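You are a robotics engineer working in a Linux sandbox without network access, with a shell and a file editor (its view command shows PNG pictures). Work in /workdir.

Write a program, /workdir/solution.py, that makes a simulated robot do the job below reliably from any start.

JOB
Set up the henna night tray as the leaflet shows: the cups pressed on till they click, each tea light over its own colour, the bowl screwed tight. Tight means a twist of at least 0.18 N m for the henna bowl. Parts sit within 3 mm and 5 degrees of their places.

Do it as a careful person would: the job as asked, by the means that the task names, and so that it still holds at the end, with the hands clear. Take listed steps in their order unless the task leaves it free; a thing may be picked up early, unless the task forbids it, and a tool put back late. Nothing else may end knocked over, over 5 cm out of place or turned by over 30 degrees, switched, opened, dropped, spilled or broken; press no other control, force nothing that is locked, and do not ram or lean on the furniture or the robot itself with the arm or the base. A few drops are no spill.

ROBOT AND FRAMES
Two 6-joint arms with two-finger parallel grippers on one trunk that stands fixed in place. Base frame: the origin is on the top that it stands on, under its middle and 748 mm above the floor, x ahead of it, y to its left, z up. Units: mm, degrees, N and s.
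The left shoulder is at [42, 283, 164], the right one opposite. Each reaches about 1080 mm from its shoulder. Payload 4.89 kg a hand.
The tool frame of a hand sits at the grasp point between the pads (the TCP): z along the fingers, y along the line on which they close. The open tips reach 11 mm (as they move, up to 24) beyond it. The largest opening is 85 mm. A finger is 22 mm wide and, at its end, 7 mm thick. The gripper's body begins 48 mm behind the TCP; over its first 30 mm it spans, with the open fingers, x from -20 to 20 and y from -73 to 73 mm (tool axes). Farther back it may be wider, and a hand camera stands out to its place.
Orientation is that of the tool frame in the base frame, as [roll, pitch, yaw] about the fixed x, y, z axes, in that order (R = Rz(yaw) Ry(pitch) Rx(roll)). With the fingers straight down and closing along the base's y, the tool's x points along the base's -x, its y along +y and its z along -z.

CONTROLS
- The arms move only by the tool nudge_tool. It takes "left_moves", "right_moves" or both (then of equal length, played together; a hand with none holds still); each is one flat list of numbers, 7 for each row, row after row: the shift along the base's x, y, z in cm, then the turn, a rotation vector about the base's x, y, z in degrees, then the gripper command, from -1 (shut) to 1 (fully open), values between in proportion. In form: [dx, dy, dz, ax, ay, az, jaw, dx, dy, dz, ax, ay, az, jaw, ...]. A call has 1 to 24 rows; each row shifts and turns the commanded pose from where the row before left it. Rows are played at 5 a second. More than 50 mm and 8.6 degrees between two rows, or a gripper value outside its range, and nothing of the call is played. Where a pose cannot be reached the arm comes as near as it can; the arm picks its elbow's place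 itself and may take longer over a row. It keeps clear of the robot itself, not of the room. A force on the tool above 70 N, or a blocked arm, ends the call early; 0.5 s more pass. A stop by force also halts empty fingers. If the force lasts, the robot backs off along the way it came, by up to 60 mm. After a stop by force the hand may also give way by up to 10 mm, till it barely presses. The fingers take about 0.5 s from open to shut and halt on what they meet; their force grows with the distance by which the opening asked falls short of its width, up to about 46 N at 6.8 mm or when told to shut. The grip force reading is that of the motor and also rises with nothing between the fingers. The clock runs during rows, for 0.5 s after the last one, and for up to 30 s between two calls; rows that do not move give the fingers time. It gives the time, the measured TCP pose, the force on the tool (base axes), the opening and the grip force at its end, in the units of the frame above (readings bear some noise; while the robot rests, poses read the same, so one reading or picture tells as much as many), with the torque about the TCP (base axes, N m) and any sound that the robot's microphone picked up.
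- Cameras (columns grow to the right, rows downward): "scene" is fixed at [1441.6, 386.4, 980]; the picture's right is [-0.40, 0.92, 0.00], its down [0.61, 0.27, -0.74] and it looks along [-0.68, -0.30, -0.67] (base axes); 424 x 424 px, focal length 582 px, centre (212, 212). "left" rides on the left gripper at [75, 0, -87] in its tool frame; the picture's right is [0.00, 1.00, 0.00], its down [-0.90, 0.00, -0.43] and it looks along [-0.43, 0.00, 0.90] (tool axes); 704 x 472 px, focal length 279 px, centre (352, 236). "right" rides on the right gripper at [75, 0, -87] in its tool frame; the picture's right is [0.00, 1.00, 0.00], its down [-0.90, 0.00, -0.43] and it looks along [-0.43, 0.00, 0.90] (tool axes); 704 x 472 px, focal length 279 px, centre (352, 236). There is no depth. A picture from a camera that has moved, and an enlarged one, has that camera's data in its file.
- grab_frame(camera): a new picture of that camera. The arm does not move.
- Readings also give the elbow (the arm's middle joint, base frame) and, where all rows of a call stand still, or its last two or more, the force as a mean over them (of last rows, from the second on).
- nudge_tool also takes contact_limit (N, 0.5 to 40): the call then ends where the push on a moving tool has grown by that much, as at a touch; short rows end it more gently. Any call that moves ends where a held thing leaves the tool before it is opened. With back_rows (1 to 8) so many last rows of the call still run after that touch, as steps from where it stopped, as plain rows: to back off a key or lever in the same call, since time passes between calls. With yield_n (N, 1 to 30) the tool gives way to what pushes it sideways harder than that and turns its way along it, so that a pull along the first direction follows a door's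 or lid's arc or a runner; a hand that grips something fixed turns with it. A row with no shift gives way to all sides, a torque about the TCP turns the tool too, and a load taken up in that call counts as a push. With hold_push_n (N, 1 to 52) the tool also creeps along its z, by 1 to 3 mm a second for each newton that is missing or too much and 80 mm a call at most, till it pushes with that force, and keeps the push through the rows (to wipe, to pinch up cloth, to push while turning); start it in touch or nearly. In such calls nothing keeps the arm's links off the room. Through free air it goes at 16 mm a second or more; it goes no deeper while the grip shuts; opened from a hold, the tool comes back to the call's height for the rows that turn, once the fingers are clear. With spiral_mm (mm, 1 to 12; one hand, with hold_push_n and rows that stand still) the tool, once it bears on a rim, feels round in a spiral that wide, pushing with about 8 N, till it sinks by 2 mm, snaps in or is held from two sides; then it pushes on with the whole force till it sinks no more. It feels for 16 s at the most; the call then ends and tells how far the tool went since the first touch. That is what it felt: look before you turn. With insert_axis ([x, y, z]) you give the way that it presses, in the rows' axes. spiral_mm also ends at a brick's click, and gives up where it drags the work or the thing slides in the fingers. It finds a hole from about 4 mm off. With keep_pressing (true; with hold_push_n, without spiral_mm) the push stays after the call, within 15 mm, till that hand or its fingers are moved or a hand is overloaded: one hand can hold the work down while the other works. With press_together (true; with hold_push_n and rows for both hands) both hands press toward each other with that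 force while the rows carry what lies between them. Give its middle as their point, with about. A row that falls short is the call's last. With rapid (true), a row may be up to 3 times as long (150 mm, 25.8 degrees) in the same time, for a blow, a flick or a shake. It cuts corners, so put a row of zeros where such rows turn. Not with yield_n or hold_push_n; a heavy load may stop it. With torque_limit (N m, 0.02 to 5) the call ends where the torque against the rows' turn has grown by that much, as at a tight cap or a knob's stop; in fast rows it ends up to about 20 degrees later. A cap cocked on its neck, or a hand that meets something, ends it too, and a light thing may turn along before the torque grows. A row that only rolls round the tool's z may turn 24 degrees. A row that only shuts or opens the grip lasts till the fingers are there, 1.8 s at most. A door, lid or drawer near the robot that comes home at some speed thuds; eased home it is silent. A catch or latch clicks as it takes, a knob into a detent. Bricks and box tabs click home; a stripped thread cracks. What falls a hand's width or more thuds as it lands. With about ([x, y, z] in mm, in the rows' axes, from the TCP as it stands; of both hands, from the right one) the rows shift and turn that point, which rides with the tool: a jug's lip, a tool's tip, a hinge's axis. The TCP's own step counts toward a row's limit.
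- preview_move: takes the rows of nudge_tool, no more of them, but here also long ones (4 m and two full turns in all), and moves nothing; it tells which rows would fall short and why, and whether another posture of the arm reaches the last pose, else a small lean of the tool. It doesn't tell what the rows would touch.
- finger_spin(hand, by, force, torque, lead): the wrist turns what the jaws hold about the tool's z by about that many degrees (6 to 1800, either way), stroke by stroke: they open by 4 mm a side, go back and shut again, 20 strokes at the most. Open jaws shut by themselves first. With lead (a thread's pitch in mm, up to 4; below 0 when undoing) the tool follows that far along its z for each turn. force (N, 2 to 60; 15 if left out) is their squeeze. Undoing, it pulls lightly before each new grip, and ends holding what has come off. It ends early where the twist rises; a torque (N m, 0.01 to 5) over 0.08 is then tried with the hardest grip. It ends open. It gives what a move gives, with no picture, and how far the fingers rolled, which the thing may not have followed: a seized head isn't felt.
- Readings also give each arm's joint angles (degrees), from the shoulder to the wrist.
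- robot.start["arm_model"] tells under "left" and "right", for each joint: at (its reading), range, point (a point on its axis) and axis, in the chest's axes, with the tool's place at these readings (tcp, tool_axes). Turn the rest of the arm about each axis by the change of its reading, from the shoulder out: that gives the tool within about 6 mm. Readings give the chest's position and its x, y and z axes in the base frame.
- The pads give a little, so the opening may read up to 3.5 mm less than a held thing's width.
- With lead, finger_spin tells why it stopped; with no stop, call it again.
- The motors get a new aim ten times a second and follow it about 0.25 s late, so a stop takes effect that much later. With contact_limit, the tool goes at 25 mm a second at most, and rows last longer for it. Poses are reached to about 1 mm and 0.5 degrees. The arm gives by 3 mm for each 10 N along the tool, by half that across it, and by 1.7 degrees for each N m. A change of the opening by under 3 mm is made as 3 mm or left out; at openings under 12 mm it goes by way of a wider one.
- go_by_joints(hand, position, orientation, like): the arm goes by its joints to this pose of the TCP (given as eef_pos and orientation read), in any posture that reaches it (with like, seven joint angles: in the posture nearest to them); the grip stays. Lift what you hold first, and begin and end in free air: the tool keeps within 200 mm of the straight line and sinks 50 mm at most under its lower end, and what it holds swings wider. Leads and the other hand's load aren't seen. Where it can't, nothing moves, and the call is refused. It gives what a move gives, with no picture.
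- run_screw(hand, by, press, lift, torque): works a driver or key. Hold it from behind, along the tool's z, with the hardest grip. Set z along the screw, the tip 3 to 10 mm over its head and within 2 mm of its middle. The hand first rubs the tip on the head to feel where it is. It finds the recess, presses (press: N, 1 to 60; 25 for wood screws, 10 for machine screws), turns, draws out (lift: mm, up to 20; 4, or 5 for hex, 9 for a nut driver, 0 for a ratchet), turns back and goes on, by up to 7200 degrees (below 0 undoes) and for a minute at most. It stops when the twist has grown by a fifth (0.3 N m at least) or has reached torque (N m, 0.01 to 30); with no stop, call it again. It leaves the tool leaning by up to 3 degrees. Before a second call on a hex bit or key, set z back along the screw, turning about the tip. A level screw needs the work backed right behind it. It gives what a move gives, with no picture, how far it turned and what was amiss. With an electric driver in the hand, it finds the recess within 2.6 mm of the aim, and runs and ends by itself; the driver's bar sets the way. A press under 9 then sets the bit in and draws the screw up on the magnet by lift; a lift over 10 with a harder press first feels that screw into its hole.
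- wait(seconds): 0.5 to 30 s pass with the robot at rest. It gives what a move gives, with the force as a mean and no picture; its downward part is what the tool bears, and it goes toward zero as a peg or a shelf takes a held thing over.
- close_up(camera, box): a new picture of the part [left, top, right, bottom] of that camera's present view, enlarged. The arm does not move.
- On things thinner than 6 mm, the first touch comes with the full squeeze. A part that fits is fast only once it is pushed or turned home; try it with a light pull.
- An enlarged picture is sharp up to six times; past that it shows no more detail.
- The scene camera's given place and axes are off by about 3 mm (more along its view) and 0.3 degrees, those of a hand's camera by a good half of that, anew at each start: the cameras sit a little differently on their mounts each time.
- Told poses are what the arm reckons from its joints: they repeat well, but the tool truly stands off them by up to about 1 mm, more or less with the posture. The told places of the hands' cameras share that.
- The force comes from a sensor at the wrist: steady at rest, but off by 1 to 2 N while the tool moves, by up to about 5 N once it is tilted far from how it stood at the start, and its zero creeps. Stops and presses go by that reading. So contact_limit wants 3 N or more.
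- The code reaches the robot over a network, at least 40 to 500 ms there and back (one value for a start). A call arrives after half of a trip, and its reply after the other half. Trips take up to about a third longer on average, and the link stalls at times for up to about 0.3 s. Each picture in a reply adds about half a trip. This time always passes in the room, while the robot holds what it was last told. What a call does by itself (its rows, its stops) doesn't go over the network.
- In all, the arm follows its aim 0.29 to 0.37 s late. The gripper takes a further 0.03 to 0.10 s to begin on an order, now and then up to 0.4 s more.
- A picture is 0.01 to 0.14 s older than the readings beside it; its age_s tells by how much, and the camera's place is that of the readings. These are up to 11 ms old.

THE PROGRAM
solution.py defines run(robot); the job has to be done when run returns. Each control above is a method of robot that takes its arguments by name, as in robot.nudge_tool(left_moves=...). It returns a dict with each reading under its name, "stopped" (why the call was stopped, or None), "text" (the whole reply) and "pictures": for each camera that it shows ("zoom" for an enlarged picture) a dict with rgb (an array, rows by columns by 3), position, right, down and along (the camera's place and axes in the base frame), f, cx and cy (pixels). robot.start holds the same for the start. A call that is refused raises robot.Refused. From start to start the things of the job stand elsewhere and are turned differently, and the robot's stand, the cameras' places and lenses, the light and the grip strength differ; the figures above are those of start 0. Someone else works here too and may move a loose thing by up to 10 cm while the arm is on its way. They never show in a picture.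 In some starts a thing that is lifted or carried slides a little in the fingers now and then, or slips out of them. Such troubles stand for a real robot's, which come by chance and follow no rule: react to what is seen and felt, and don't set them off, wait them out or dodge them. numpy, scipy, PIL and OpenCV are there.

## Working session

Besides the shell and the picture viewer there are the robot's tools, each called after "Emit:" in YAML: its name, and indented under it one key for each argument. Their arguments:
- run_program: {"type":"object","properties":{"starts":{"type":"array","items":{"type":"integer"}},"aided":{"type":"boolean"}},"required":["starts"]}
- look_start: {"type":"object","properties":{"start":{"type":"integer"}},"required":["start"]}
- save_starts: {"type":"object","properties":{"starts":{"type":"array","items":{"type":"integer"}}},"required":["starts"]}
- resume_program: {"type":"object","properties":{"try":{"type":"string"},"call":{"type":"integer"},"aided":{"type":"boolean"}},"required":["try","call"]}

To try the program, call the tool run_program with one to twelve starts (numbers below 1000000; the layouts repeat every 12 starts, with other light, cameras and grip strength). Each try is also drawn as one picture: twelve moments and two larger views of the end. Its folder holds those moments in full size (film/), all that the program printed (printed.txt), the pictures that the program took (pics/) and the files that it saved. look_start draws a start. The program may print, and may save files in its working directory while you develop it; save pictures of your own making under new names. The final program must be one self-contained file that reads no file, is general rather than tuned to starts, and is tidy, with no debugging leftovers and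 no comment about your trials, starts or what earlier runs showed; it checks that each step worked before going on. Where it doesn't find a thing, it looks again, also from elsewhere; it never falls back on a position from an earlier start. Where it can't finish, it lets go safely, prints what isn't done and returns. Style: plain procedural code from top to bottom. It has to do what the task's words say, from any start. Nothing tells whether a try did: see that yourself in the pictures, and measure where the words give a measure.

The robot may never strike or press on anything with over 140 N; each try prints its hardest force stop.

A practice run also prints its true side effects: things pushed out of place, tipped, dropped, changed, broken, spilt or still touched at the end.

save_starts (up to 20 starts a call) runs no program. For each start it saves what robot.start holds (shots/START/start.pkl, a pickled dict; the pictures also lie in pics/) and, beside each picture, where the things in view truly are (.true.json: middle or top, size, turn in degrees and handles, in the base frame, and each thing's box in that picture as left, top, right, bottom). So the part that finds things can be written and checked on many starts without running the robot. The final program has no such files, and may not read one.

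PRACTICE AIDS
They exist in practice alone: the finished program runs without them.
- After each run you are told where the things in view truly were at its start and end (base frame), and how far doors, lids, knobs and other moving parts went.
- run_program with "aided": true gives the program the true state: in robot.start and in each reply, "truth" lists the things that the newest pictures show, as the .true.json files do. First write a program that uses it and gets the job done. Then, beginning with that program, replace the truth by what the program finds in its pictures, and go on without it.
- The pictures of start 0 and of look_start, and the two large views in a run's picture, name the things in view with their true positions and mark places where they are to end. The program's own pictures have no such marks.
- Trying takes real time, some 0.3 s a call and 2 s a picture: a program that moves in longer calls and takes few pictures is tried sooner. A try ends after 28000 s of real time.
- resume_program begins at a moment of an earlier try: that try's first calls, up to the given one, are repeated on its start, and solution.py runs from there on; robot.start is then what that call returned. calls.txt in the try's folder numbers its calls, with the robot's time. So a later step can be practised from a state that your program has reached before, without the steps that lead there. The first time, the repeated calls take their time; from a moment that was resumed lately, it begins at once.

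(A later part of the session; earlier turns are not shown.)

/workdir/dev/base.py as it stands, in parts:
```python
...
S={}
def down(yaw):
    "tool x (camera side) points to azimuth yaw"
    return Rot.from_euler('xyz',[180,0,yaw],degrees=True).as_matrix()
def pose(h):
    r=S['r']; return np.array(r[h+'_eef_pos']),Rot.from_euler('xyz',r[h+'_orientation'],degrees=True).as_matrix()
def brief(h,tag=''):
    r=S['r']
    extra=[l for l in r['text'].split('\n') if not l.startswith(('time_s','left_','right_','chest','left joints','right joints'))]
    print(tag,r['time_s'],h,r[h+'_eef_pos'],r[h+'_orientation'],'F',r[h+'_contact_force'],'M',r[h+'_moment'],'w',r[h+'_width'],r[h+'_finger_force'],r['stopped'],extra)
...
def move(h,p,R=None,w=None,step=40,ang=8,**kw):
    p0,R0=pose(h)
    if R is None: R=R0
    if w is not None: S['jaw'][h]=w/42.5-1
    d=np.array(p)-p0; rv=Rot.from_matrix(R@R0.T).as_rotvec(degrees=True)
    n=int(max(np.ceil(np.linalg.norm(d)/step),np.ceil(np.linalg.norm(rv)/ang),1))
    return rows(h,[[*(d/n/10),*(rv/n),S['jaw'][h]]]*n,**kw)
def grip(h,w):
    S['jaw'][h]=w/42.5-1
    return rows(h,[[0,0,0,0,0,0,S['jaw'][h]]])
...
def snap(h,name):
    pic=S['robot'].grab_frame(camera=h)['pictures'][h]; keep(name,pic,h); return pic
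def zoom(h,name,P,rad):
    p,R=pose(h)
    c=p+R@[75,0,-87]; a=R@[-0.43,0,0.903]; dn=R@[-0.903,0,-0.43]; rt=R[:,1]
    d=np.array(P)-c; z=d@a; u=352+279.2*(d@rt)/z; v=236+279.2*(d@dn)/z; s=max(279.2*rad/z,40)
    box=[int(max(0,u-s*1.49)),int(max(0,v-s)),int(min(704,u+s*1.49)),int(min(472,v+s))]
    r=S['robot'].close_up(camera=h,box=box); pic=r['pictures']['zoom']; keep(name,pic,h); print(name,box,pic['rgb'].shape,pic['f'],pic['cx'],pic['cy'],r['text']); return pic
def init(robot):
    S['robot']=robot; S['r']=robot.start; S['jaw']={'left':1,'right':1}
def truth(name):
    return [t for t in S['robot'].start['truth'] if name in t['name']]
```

```bash
cd /workdir; ls runs/*15; cat runs/*15/printed.txt
```

```text
bowl.pkl
bowl_w.pkl
calls.txt
carrier.pkl
carrier_w.pkl
cup.pkl
cup_w.pkl
film
film.png
lid.pkl
lid_w.pkl
light.pkl
light_w.pkl
peg.pkl
pics
pillar.pkl
pillar_w.pkl
printed.txt
rod.pkl
scene.pkl
sock.pkl
solution.py
tray180.pkl
tray270.pkl
tray340.pkl
tray90.pkl
traylow.pkl
/workdir/runs/004_start15 ['.link', 'solution.py', 'printed.txt', 'pics'] True
<class 'list'> [{'name': 'henna tray', 'centre': [484.0, 24.0, 40.0], 'size': [272.0, 272.0, 94.0], 'yaw': 90.0, 'tilt': 0, 'foot_top_z': [-7.0, 87.0]}, {'name': 'turned pillar', 'centre': [479.0, 399.0, 32.0], 'size': [34.0, 34.0, 62.0], 'yaw': 88.0, 'tilt': 0, 'foot_top_z': [1.0, 63.0]}, {'name': 'cone carrier',
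tray 3.9 right [482.9, 23.9, 200.0] [-179.9, 0.0, -180.0] F [0.2, -0.1, 0.2] M [0.02, 0.05, 0.01] w 85.2 0.1 None []
tray 7.1 right [485.3, 24.6, 199.8] [-179.9, 0.0, 90.0] F [0.0, 0.3, 0.0] M [-0.04, 0.0, 0.02] w 85.2 0.0 None []
tray 10.4 right [483.8, 23.1, 200.5] [179.6, 0.0, 179.9] F [0.0, 0.1, -0.5] M [0.0, 0.01, 0.0] w 85.2 0.1 None []
tray 13.5 right [483.7, 24.1, 199.9] [179.9, 0.1, -90.1] F [-0.1, 0.0, -0.1] M [0.0, -0.01, 0.0] w 85.2 0.0 None []
tray 16.1 right [483.8, 24.1, 199.9] [-179.9, 0.1, -19.7] F [0.2, 0.1, 0.2] M [0.0, 0.05, 0.01] w 85.2 0.0 None []
 21.9 right [483.9, 24.1, 129.7] [-179.8, 0.0, 179.7] F [0.5, 0.4, 0.6] M [-0.04, 0.09, 0.02] w 85.2 0.1 None []
still 22.9 right [483.9, 24.1, 129.7] [-179.8, 0.0, 179.8] F [0.5, -0.2, 0.4] M [0.04, 0.08, 0.02] w 85.2 0.1 None []
still 23.9 right [483.9, 24.0, 129.7] [-179.8, 0.0, 179.8] F [0.1, -0.1, 0.7] M [0.04, 0.03, 0.02] w 85.2 0.1 None []
+0.2x 24.8 right [483.9, 24.1, 129.7] [-179.8, 0.0, 179.8] F [0.5, -0.1, 0.6] M [0.03, 0.08, 0.01] w 85.2 0.0 None []
+0.2x 25.8 right [483.9, 24.0, 129.7] [-179.8, 0.0, 179.8] F [0.2, 0.1, 0.4] M [0.0, 0.05, 0.02] w 85.2 0.0 None []
+0.2x 26.7 right [483.9, 24.1, 129.7] [-179.8, 0.0, 179.8] F [0.1, 0.3, 0.5] M [-0.03, 0.03, 0.02] w 85.2 0.0 None []
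+0.2x 27.6 right [484.8, 24.6, 129.4] [-179.8, 0.0, 179.8] F [0.0, 0.2, 0.7] M [-0.02, 0.01, 0.02] w 85.2 0.1 None []
corr 28.5 right [484.0, 24.0, 130.5] [-179.8, 0.0, 179.8] F [0.4, 0.1, 0.2] M [-0.01, 0.07, 0.02] w 85.2 0.0 None []
corr 29.5 right [483.9, 24.0, 130.6] [179.9, 0.3, -179.7] F [0.4, 0.2, 0.1] M [-0.04, 0.08, 0.03] w 85.2 0.0 None []
corr 30.4 right [484.2, 23.9, 129.5] [179.8, -0.4, 179.8] F [0.4, 0.2, 0.3] M [-0.01, 0.07, 0.01] w 85.2 0.1 None []
rod [292, 212, 411, 292] (472, 704, 3) 1647.3 354.9 141.6 5.90 times; it has an f, cx and cy of its own
peg [283, 17, 418, 107] (472, 704, 3) 1456.0 359.8 1143.4 5.21 times; it has an f, cx and cy of its own
sock [335, 206, 454, 286] (472, 704, 3) 1647.3 101.2 177.0 5.90 times; it has an f, cx and cy of its own
cup 34.6 right [376.1, -334.7, 55.3] [179.9, 0.2, -179.6] F [0.1, 0.6, 0.7] M [-0.07, 0.03, 0.02] w 85.2 0.1 None []
cup [239, 183, 463, 333] (472, 704, 3) 877.5 355.1 166.9 3.14 times; it has an f, cx and cy of its own
light 38.8 right [534.6, -251.6, 55.5] [179.7, -0.3, 179.9] F [0.3, 0.8, 0.5] M [-0.09, 0.05, 0.03] w 85.2 0.1 None []
light [243, 182, 461, 328] (472, 704, 3) 901.7 352.0 174.6 3.23 times; it has an f, cx and cy of its own
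lid 42.6 right [582.5, -172.3, 54.9] [179.8, 0.0, 179.8] F [0.3, 0.2, 0.3] M [-0.02, 0.06, 0.02] w 85.2 0.2 None []
lid [235, 188, 469, 345] (472, 704, 3) 839.4 352.0 144.3 3.01 times; it has an f, cx and cy of its own
pillar 50.8 left [478.5, 399.3, 144.5] [179.9, -0.4, -89.9] F [0.0, -0.6, 0.7] M [0.11, 0.0, 0.02] w 85.2 0.0 None []
pillar [263, 153, 439, 271] (472, 704, 3) 1116.8 356.0 332.0 4.00 times; it has an f, cx and cy of its own
carrier 55.2 left [544.6, 281.4, 50.8] [-179.8, -0.4, -89.9] F [-0.4, -0.4, 0.6] M [0.07, -0.06, 0.01] w 85.2 0.1 None []
carrier [154, 127, 548, 392] (472, 704, 3) 497.3 353.8 194.1 1.78 times; it has an f, cx and cy of its own
bowl 60.0 left [604.3, 389.0, 64.7] [-179.9, 0.0, -89.9] F [-0.3, -0.9, 0.6] M [0.13, -0.04, 0.0] w 85.2 0.1 None []
bowl [241, 183, 463, 331] (472, 704, 3) 885.4 352.0 169.4 3.17 times; it has an f, cx and cy of its own
left hand would fall short: row 1 (row 1: the arm would meet the robot's body; short by 138.0 mm and 0.0 degrees; no clear posture reaches the last pose from here)
{'stopped': None, 'text': 'every row is in reach', 'every row is in reach': '', 'truth': [{'name': 'henna tray', 'centre': [484.0, 24.0, 40.0], 'size': [272.0, 272.0, 94.0], 'yaw': 90.0, 'tilt': 0, 'foot_top_z': [-7.0, 87.0]}, {'name': 'turned pillar', 'centre': [479.0, 399.0, 32.0], 'size': [34.0, 34.0, 62.0], 'yaw': 88.0, 'tilt': 0, 'foot_top_z': [1.0, 63.0]}, {'name': 'cone carrier', 'centre': [545.0, 281.0, 10.0], 'size': [133.0, 133.0, 18.0], 'yaw': 118.0, 'tilt': 0, 'foot_top_z': [1.0, 19.0]}, {'name': 'domed lid', 'centre': [583.0, -172.0, 20.0], 'size': [57.0, 57.0, 38.0], 'yaw': -76.0, 'tilt': 0, 'foot_top_z': [1.0, 39.0]}, {'name': 'bridal henna cone', 'centre': [394.0, 247.0, 61.0], 'size': [23.0, 23.0, 120.0], 'yaw': 88.0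, 'tilt': 0, 'foot_top_z': [1.0, 121.0]}, {'name': 'tea light', 'centre': [535.0, -251.0, 9.0], 'size': [38.0, 38.0, 16.0], 'yaw': -89.0, 'tilt': 0, 'foot_top_z': [1.0, 17.0]}, {'name': 'bridal henna cone', 'centre': [396.0, 297.0, 61.0], 'size': [23.0, 23.0, 120.0], 'yaw': 88.0, 'tilt': 0, 'foot_top_z': [1.0, 121.0]}, {'name': 'tea light', 'centre': [603.0, -357.0, 9.0], 'size': [38.0, 38.0, 16.0], 'yaw': 46.0, 'tilt': 0, 'foot_top_z': [1.0, 17.0]}, {'name': 'bridal henna cone', 'centre': [397.0, 347.0, 61.0], 'size': [23.0, 23.0, 120.0], 'yaw': 88.0, 'tilt': 0, 'foot_top_z': [1.0, 121.0]}, {'name': 'tea light', 'centre': [592.0, -280.0, 9.0], 'size': [38.0, 38.0, 16.0], 'yaw': -33.0, 'tilt': 0, 'foot_top_z': [1.0, 17.0]}, {'name': 'bridal henna cone', 'centre': [399.0, 397.0, 61.0], 'size': [23.0, 23.0, 120.0], 'yaw': 88.0, 'tilt': 0, 'foot_top_z': [1.0, 121.0]}, {'name': 'tea light', 'centre': [459.0, -182.0, 9.0], 'size': [38.0, 38.0, 16.0], 'yaw': 88.0, 'tilt': 0, 'foot_top_z': [1.0, 17.0]}, {'name': 'henna bowl', 'centre': [604.0, 389.0, 21.0], 'size': [55.0, 55.0, 40.0], 'yaw': -2.0, 'tilt': 0, 'foot_top_z': [1.0, 41.0]}, {'name': 'candle cup', 'centre': [376.0, -335.0, 13.0], 'size': [48.0, 48.0, 24.0], 'yaw': -2.0, 'tilt': 0, 'foot_top_z': [1.0, 25.0]}, {'name': 'candle cup', 'centre': [364.0, -259.0, 13.0], 'size': [48.0, 48.0, 24.0], 'yaw': -120.0, 'tilt': 0, 'foot_top_z': [1.0, 25.0]}, {'name': 'candle cup', 'centre': [341.0, -183.0, 13.0], 'size': [48.0, 48.0, 24.0], 'yaw': 84.0, 'tilt': 0, 'foot_top_z': [1.0, 25.0]}], 'pictures': {}}
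real 43.893994092941284
```

```bash
cd /workdir; cat > dev/pk.py <<'E'
import sys,pickle,numpy as np
from PIL import Image
def grid(ims,out,cols=3,scale=1):
    ims=[Image.fromarray(np.asarray(i).astype(np.uint8)).convert('RGB') for i in ims]
    ims=[i.resize((int(i.width*scale),int(i.height*scale)),Image.LANCZOS) for i in ims]
    w=max(i.width for i in ims);h=max(i.height for i in ims)
    rows=(len(ims)+cols-1)//cols
    M=Image.new('RGB',(w*cols,h*rows))
    for k,i in enumerate(ims): M.paste(i,((k%cols)*w,(k//cols)*h))
    M.save(out)
def load(f): return pickle.load(open(f,'rb'))
if __name__=='__main__':
    grid([load(f)['rgb'] for f in sys.argv[3:]],'/tmp/m.png',int(sys.argv[1]),float(sys.argv[2]))
E
python3 dev/pk.py 3 0.9 runs/004_start15/{tray180,traylow,rod,peg,sock,cup,light,lid,pillar,carrier,bowl,cup_w}.pkl
```

```text
(no output)
```

View /tmp/m.png

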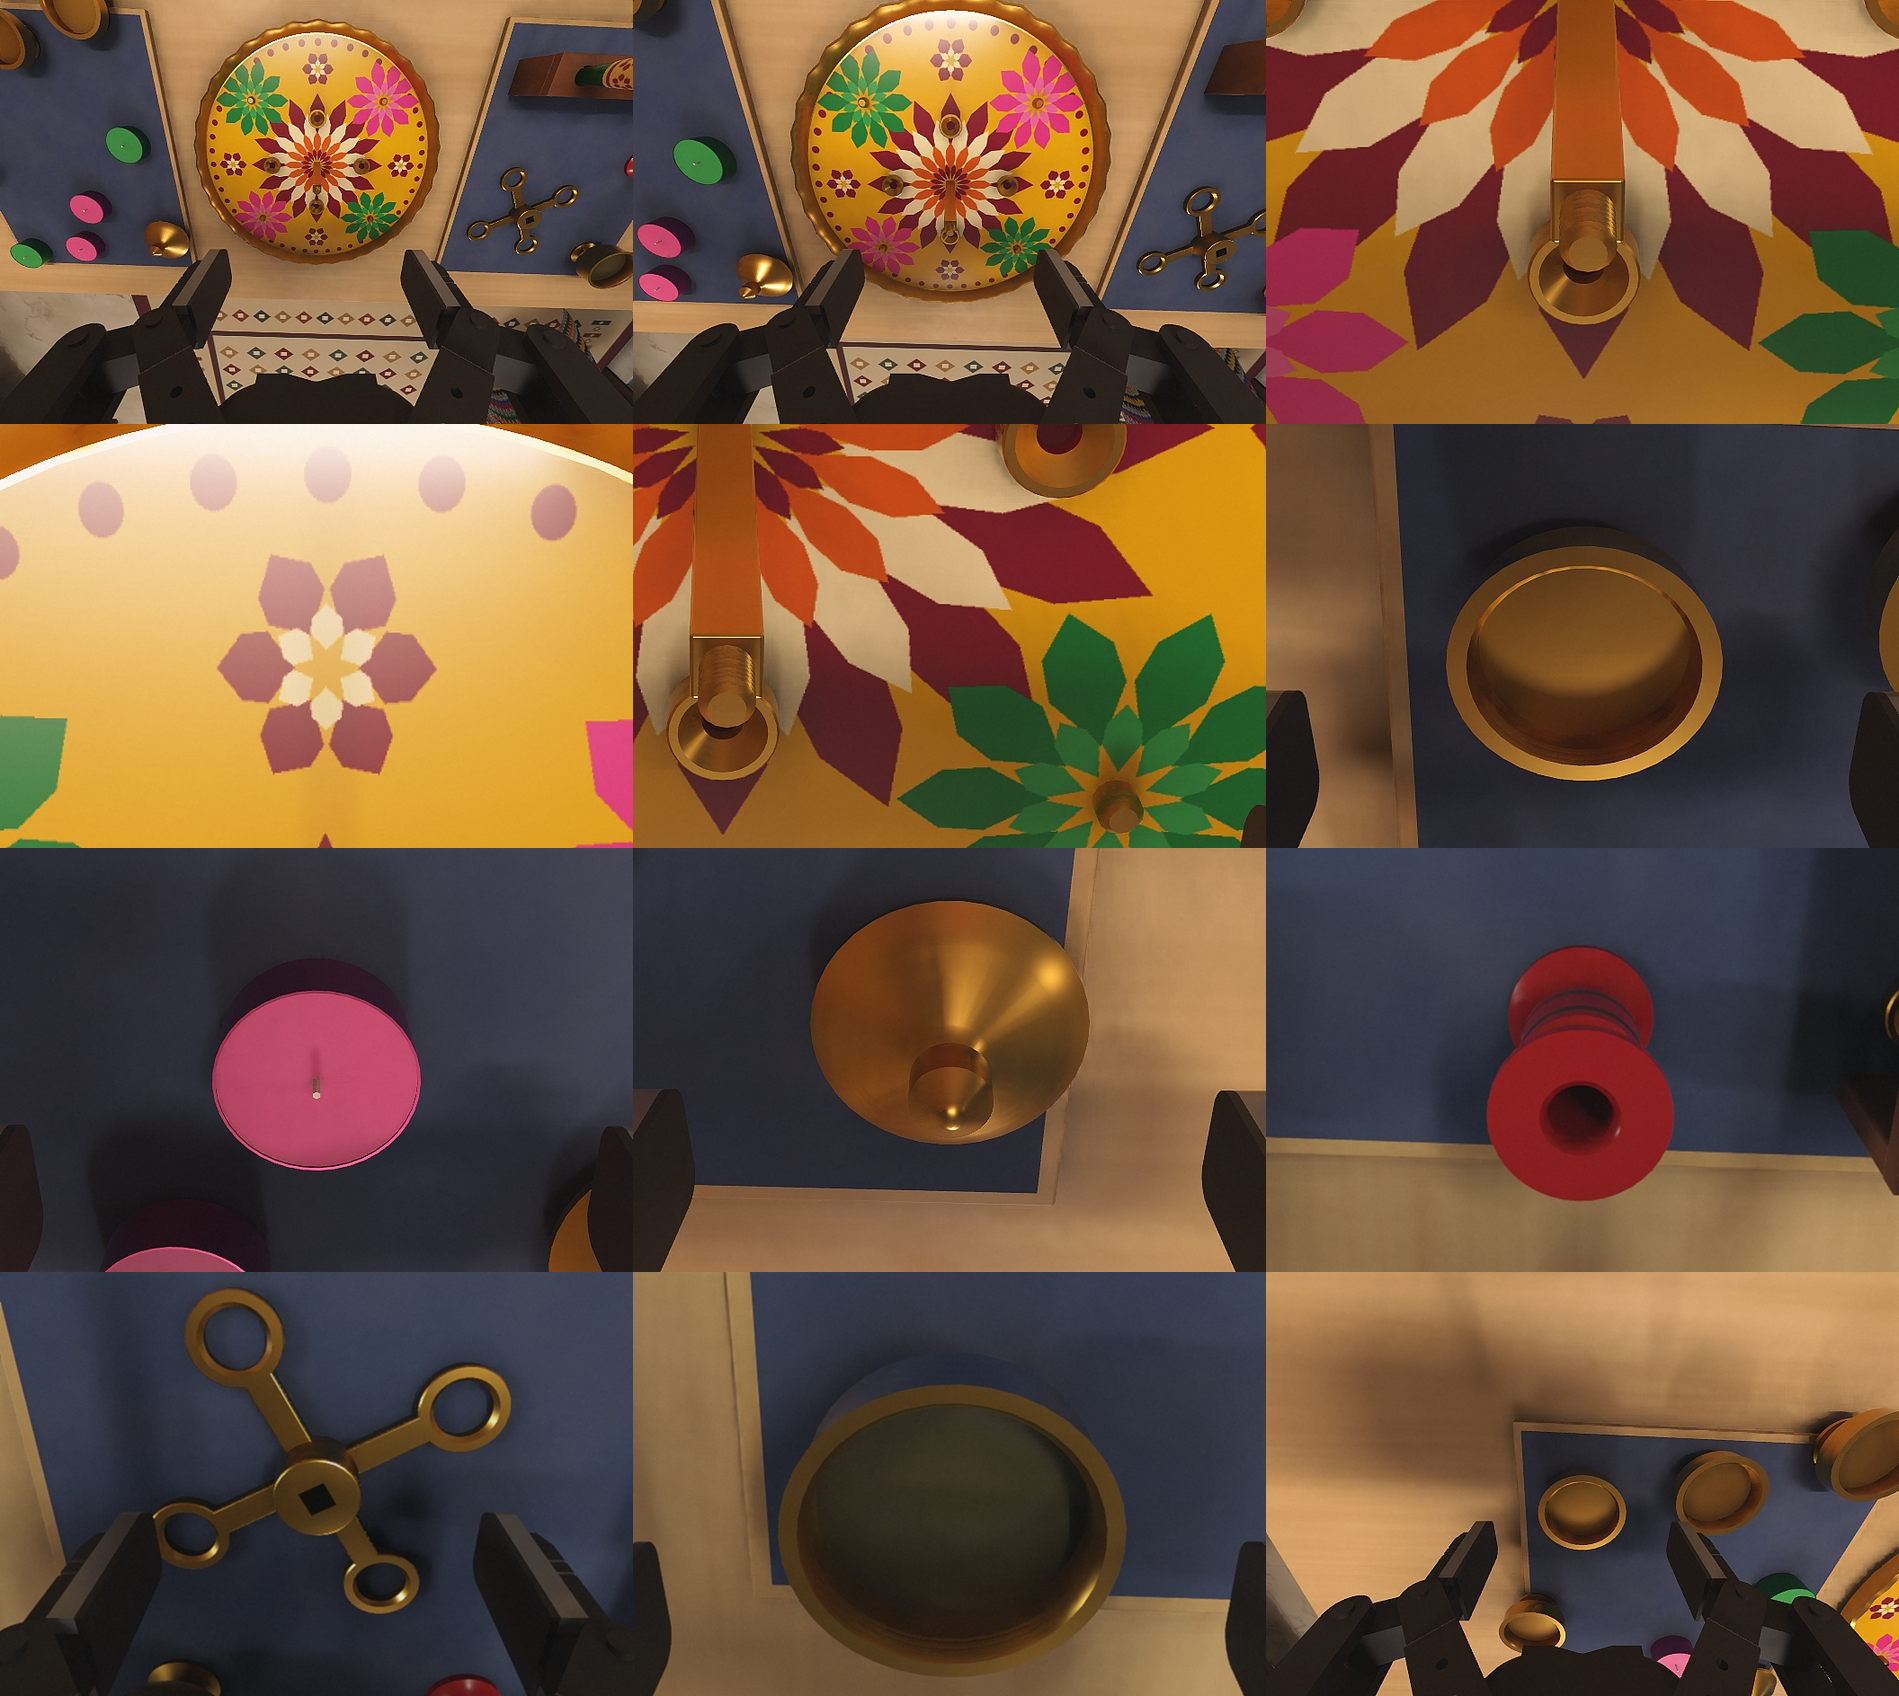

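```bash
cd /workdir; cat > dev/v0.py <<'E'
import sys; sys.path.insert(0,'/workdir/dev')
from pk import *
import cv2
from scipy.optimize import least_squares
from scipy.spatial.transform import Rotation as Rot
def axes(p): return np.array([p['right'],p['down'],p['along']])
def project(p,X):
    d=(np.asarray(X)-p['position'])@axes(p).T
    return d[...,:2]/d[...,2:]*p['f']+[p['cx']-.5,p['cy']-.5]
def rays(p,uv):
    uv=np.asarray(uv,float); d=np.concatenate([(uv-[p['cx']-.5,p['cy']-.5])/p['f'],np.ones(uv.shape[:-1]+(1,))],-1)
    return d@axes(p)
def onplane(p,uv,z):
    d=rays(p,uv); return p['position']+d*((z-p['position'][2])/d[...,2:])
def rect(p,c,half,res,yaw=0):
    g=np.arange(-half,half+1e-6,res); a,b=np.meshgrid(g,-g); cy,sy=np.cos(np.radians(yaw)),np.sin(np.radians(yaw))
    X=np.stack([c[0]+cy*a-sy*b,c[1]+sy*a+cy*b,0*a+c[2]],-1)
    uv=project(p,X).astype(np.float32)
    return cv2.remap(p['rgb'],uv[...,0],uv[...,1],cv2.INTER_CUBIC),X
def corrected(p,k):
    q=dict(p); A=axes(p); q['position']=p['position']+k[:3]@A
    A=Rot.from_rotvec(k[3:6],degrees=True).as_matrix().T@A
    q['right'],q['down'],q['along']=A
    if len(k)>6: q['f']=p['f']*(1+k[6])
    return q
E
cat > /tmp/a.py <<'E'
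from v0 import *
P=[load(f'runs/004_start15/{n}.pkl') for n in ['tray180','tray90','tray270','tray340','traylow']]
for p in P: print(np.round(p['tcp'][1].T@(p['position']-p['tcp'][0]),2), np.round(axes(p)@p['tcp'][1],4).tolist())
c=[484,24,-4]
R=[rect(p,c,130,.5) for p in P]
def feat(im):
    l=cv2.cvtColor(im,cv2.COLOR_RGB2LAB).astype(np.float32); g=l[...,2]+.5*l[...,0]; g=g-cv2.GaussianBlur(g,(0,0),6); g/=np.sqrt(cv2.GaussianBlur(g*g,(0,0),10))+3; return np.clip(128+50*g,0,255).astype(np.uint8)
G=[feat(r[0]) for r in R]; X=R[0][1]
rr=np.hypot(X[...,0]-c[0],X[...,1]-c[1])
pts=cv2.goodFeaturesToTrack(G[4],400,.05,12,mask=((rr<118)&(rr>66)).astype(np.uint8))
obs=[];ok=np.ones(len(pts),bool)
for g,p in zip(G,P):
    q,s,e=cv2.calcOpticalFlowPyrLK(G[4],g,pts,None,winSize=(21,21),maxLevel=3); ok&=(s[:,0]>0)&(e[:,0]<25)
    q=q[:,0]; W=np.stack([c[0]-130+q[:,0]*.5,c[1]+130-q[:,1]*.5,0*q[:,0]+c[2]],-1); obs.append(project(p,W))
obs=np.array(obs)[:,ok]; print(ok.sum())
def res(v,full):
    k=v[:7].copy()
    o=obs
    if full:
        n=(obs-[351.5,235.5])/279.2; o=n*(1+v[8]*(n**2).sum(-1,keepdims=True))*279.2+[351.5,235.5]
    else: k[6]=0
    W=np.array([onplane(corrected(p,k),u,v[7]) for p,u in zip(P,o)])[...,:2]
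    return np.r_[((W-W.mean(0))/.2).ravel()*290/(286-v[7]),v[:3]/1.5,v[3:6]/.15]
for full in (1,0):
    s=least_squares(res,np.r_[np.zeros(7),-4,0],args=(full,),loss='soft_l1',x_scale=[1,1,1,.1,.1,.1,.01,1,.01]); print(np.round(s.x,4),np.median(np.abs(s.fun))*.2)
    print(np.round(np.median(s.fun[:-6].reshape(5,-1,2),1)*.2,2).tolist())
k=s.x[:6]; np.save('/tmp/k15.npy',s.x)
im,_=rect(corrected(P[4],k),[484,24,s.x[7]],140,.2)
for i in range(0,1401,50):
    im[i,::4]=255; im[::4,i]=255
Image.fromarray(im).save('/tmp/m.png')
E
PYTHONPATH=dev python3 /tmp/a.py
```

```text
Traceback (most recent call last):
  File "/tmp/a.py", line 1, in <module>
    from v0 import *
  File "/workdir/dev/v0.py", line 3, in <module>
    import cv2
ModuleNotFoundError: No module named 'cv2'
```

View /tmp/m.png

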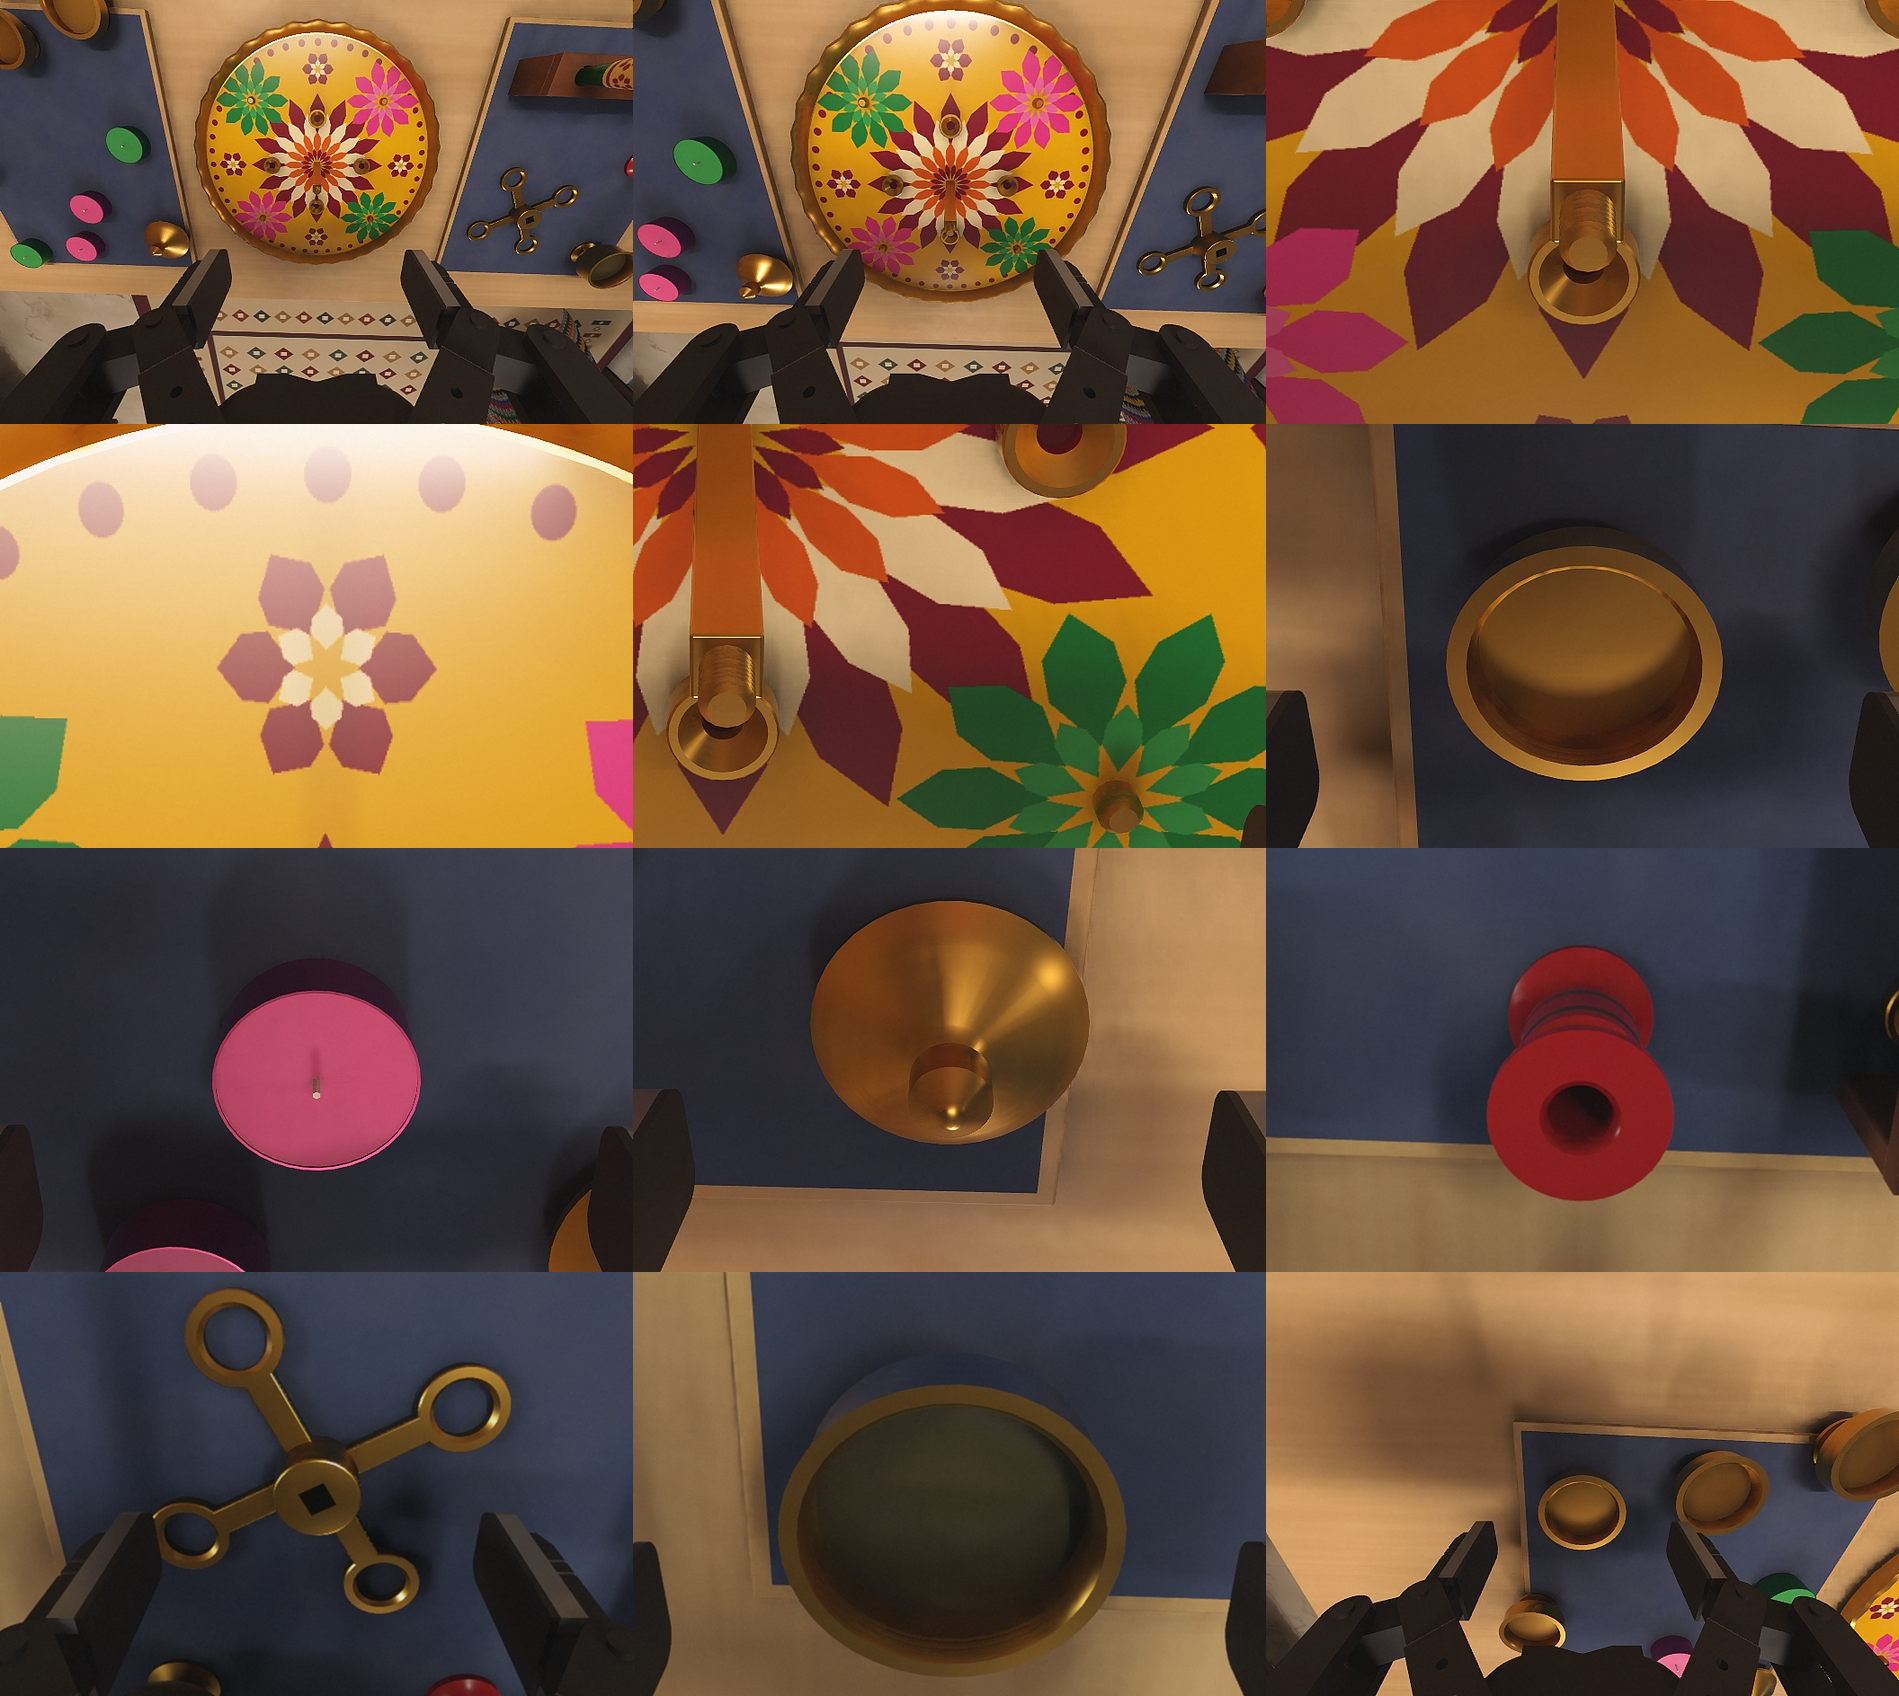

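```bash
cd /workdir; echo $PYTHONPATH; cat > py <<'E'
#!/bin/bash
cd /workdir; rm -f /tmp/m.png; PYTHONPATH=$PYTHONPATH:/workdir/dev:/workdir OMP_NUM_THREADS=1 exec python3 "$@"
E
chmod +x py; ./py /tmp/a.py
```

```text
[ 74.7    0.25 -87.3 ] [[-0.0008, 1.0, 0.0001], [-0.9031, -0.0007, -0.4296], [-0.4296, -0.0004, 0.9031]]
[ 75.     0.25 -87.3 ] [[-0.0008, 1.0, 0.0008], [-0.9027, -0.0005, -0.4303], [-0.4303, -0.0009, 0.9027]]
[ 7.515e+01  2.000e-02 -8.743e+01] [[-0.0005, 1.0, -0.0019], [-0.9028, -0.0013, -0.4301], [-0.4301, 0.0014, 0.9028]]
[ 7.497e+01 -7.000e-02 -8.733e+01] [[-0.0003, 1.0, 0.0002], [-0.9024, -0.0003, -0.4309], [-0.4309, -0.0003, 0.9025]]
[ 75.2  -0.2 -87.4] [[-0.0003, 1.0, 0.0007], [-0.9034, 0.0001, -0.4287], [-0.4287, -0.0007, 0.9034]]
188
[ 0.8656 -0.6322 -0.7835 -0.1028 -0.1506  0.126  -0.0098 -2.0743  0.0102] 0.07835338686881924
[[-0.02, 0.06], [0.1, -0.07], [-0.09, -0.1], [0.01, 0.19], [0.0, -0.07]]
[ 1.7076 -0.8541 -1.2313  0.0082 -0.4144  0.6616 -0.     -3.3239  0.    ] 0.08288338294603326
[[0.03, 0.04], [0.13, -0.07], [-0.08, -0.1], [-0.01, 0.21], [-0.07, -0.06]]
```

View /tmp/m.png

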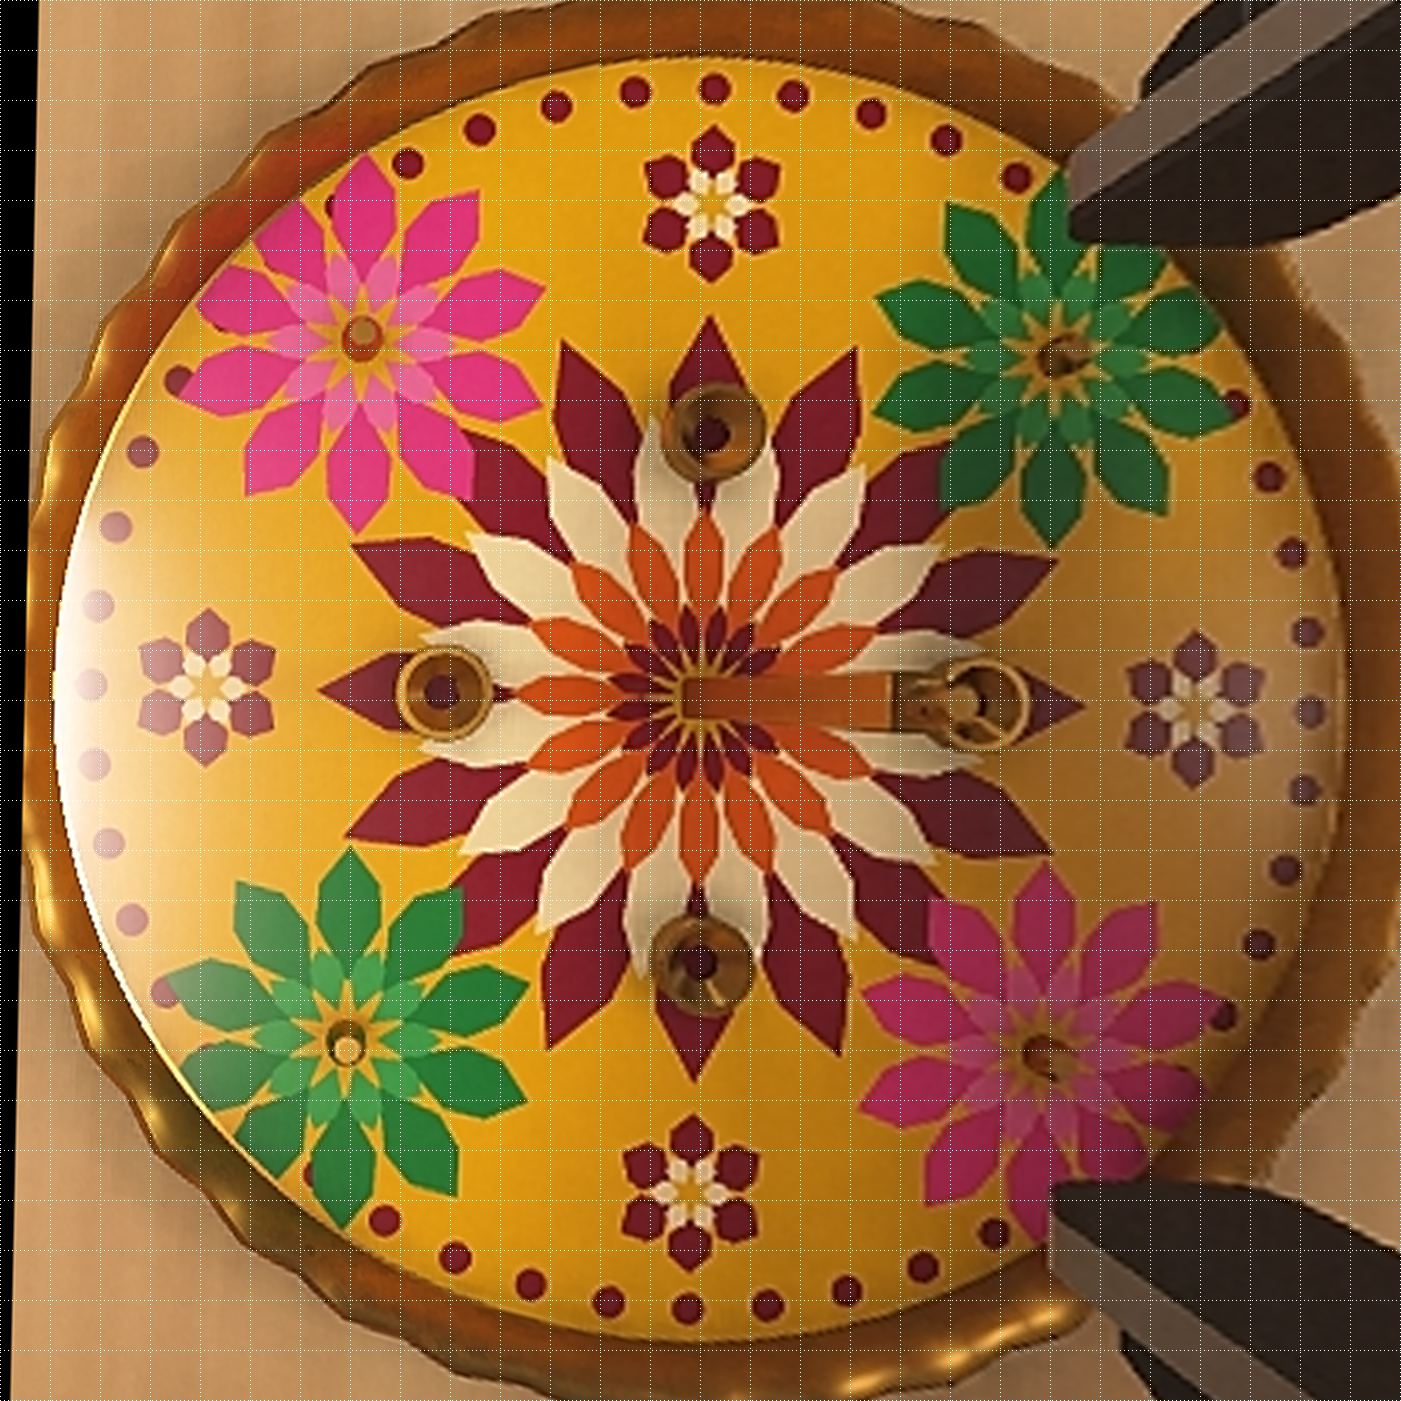

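```bash
cd /workdir; python3 - <<'E'
s=open('dev/base.py').read()
s=s.replace("def init(robot):\n","def init(robot):\n    import sys; sys.stdout=open('log.txt','w',buffering=1)\n")
s=s.replace("; print(name,box,pic['rgb'].shape,pic['f'],pic['cx'],pic['cy'],r['text'])","")
s+='''
def rot(v): return Rot.from_rotvec(v,degrees=True).as_matrix()
def ext(w): return np.sqrt(57**2-(w/2-6)**2)-32.7
'''
open('dev/base.py','w').write(s)
E
cat dev/base.py > solution.py; cat >> solution.py <<'E'
def show(h,name,zg,w,mid,rad,yaw=180):
    o='left' if h=='right' else 'right'; s=1 if h=='right' else -1
    t=truth(name)[0]; c=np.array(t['centre']); z0=t['foot_top_z'][0]
    zt=z0+zg+ext(w)
    move(h,[c[0],c[1],260],down(yaw),w=w+20); move(h,[c[0],c[1],zt],step=25); brief(h,name)
    grip(h,0); brief(h,'grip'); zoom(h,name+'_in',c,rad)
    move(h,[c[0],c[1],280],step=25); brief(h,'lift')
    C=np.array([540,0,260.])
    for k,(a,b) in enumerate([(45,45),(72,62)]):
        R=rot([s*a,0,0])@down(180); move(h,C-R[:,2]*(zt-z0-mid),R); brief(h,'show')
        Ro=rot([-s*b,0,0])@down(-90*s); move(o,C-Ro@[75,0,85],Ro); brief(o,'view')
        zoom(o,f'{name}_side{k}',C,rad)
        pickle.dump(pose(h),open(f'{name}_pose{k}.pk','wb'))
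    move(o,[520,s*300,380],down(-90*s))
    move(h,[c[0],c[1],280],down(yaw)); move(h,[c[0],c[1],zt+8],step=25); move(h,[c[0],c[1],zt-3],contact_limit=4,step=2); brief(h,'put')
    grip(h,w+20); move(h,[c[0],c[1],260])
def run(robot):
    init(robot); t0=time.time()
    T=np.array(truth('tray')[0]['centre']); T[2]=0
    move('left',[480,400,350])
    for h,s in (('right',-1),('left',1)):
        for k,(d,yaw,tl) in enumerate([([0,0,260],180,[0,0,0]),([0,0,140],90,[0,0,0]),([70,70,150],180,[0,0,0]),([0,-80,140],180,[0,0,0]),([-40,0,140],180,[0,0,0]),([0,-50,150],180,[25,0,0]),([70,0,150],180,[0,25,0]),([0,0,140],270,[0,0,0]),([0,0,140],330,[0,0,0])]):
            move(h,T+d,rot(tl)@down(yaw)); S['r']=robot.wait(seconds=.5); p=snap(h,f'cal_{h}{k}')
            if k==0:
                for i in range(3):
                    r=robot.grab_frame(camera=h); p=r['pictures'][h]; print(r['text'],r.keys(),p['position'],p['right'],p['along']); S['r']=robot.wait(seconds=.5); brief(h)
        move(h,T+[0,0,150],down(250)); move(h,T+[100,0,150],down(180))
        for w in (85,60,40,20,0):
            move(h,T+[100,0,40],w=w); grip(h,w); snap(h,f'fing_{h}{w}')
            move(h,T+[100,0,0],contact_limit=3,step=1.5); brief(h,f'touch{w}')
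            move(h,T+[100,0,40]); brief(h,'up')
        move(h,T+[100,0,200],w=85)
        move(h,[520,s*350,350])
    snap('scene','scene')
    show('right','cup',13,48,12,32)
    show('right','light',8,38,8,28)
    show('right','lid',22,14,19,35)
    move('right',[520,-350,350])
    show('left','pillar',50,30,31,40)
    show('left','carrier',7,28,9,45,118+45)
    show('left','bowl',25,55,20,35)
    show('left','cone',90,23,60,70,180) if 0 else None
    show('left','henna cone',92,23,60,68,270)
    print('real',time.time()-t0)
E
```

```text
(no output)
```

Emit:
run_program:
  starts: [15]
  aided: true

```text
start 15: the program ran to its end; ended at 371 s after 246 calls; force stops 0; side effects: none; picture: runs/005_start15/film.png
truly, at the start (base frame, mm): henna tray middle [484.0, 24.0, 40.0], turned 90.0 degrees; turned pillar middle [479.0, 399.0, 32.0], turned 88.0 degrees; cone carrier middle [545.0, 281.0, 10.0], turned 118.0 degrees; domed lid middle [583.0, -172.0, 20.0], turned -76.0 degrees; bridal henna cone middle [394.0, 247.0, 61.0], turned 88.0 degrees; tea light middle [535.0, -251.0, 9.0], turned -89.0 degrees; bridal henna cone middle [396.0, 297.0, 61.0], turned 88.0 degrees; tea light middle [603.0, -357.0, 9.0], turned 46.0 degrees; bridal henna cone middle [397.0, 347.0, 61.0], turned 88.0 degrees; tea light middle [592.0, -280.0, 9.0], turned -33.0 degrees; bridal henna cone middle [399.0, 397.0, 61.0], turned 88.0 degrees; tea light middle [459.0, -182.0, 9.0], turned 88.0 degrees; henna bowl middle [604.0, 389.0, 21.0], turned -2.0 degrees; candle cup middle [376.0, -335.0, 13.0], turned -2.0 degrees; candle cup middle [364.0, -259.0, 13.0], turned -120.0 degrees; candle cup middle [341.0, -183.0, 13.0], turned 84.0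 degrees
truly, at the end (base frame, mm): henna tray middle [484.0, 24.0, 40.0], turned 90.0 degrees; turned pillar middle [479.0, 399.0, 32.0], turned 88.0 degrees; cone carrier middle [545.0, 281.0, 10.0], turned 117.0 degrees; domed lid middle [559.0, -191.0, 20.0], turned -76.0 degrees; bridal henna cone middle [395.0, 248.0, 61.0], turned 79.0 degrees; tea light middle [535.0, -251.0, 9.0], turned -88.0 degrees; bridal henna cone middle [396.0, 297.0, 61.0], turned 88.0 degrees; tea light middle [603.0, -357.0, 9.0], turned 46.0 degrees; bridal henna cone middle [397.0, 347.0, 61.0], turned 88.0 degrees; tea light middle [592.0, -280.0, 9.0], turned -33.0 degrees; bridal henna cone middle [399.0, 397.0, 61.0], turned 88.0 degrees; tea light middle [459.0, -182.0, 9.0], turned 88.0 degrees; henna bowl middle [604.0, 389.0, 21.0], turned -5.0 degrees; candle cup middle [378.0, -335.0, 13.0], turned -2.0 degrees; candle cup middle [364.0, -259.0, 13.0], turned -120.0 degrees; candle cup middle [341.0, -183.0, 13.0], turned 84.0 degrees
```

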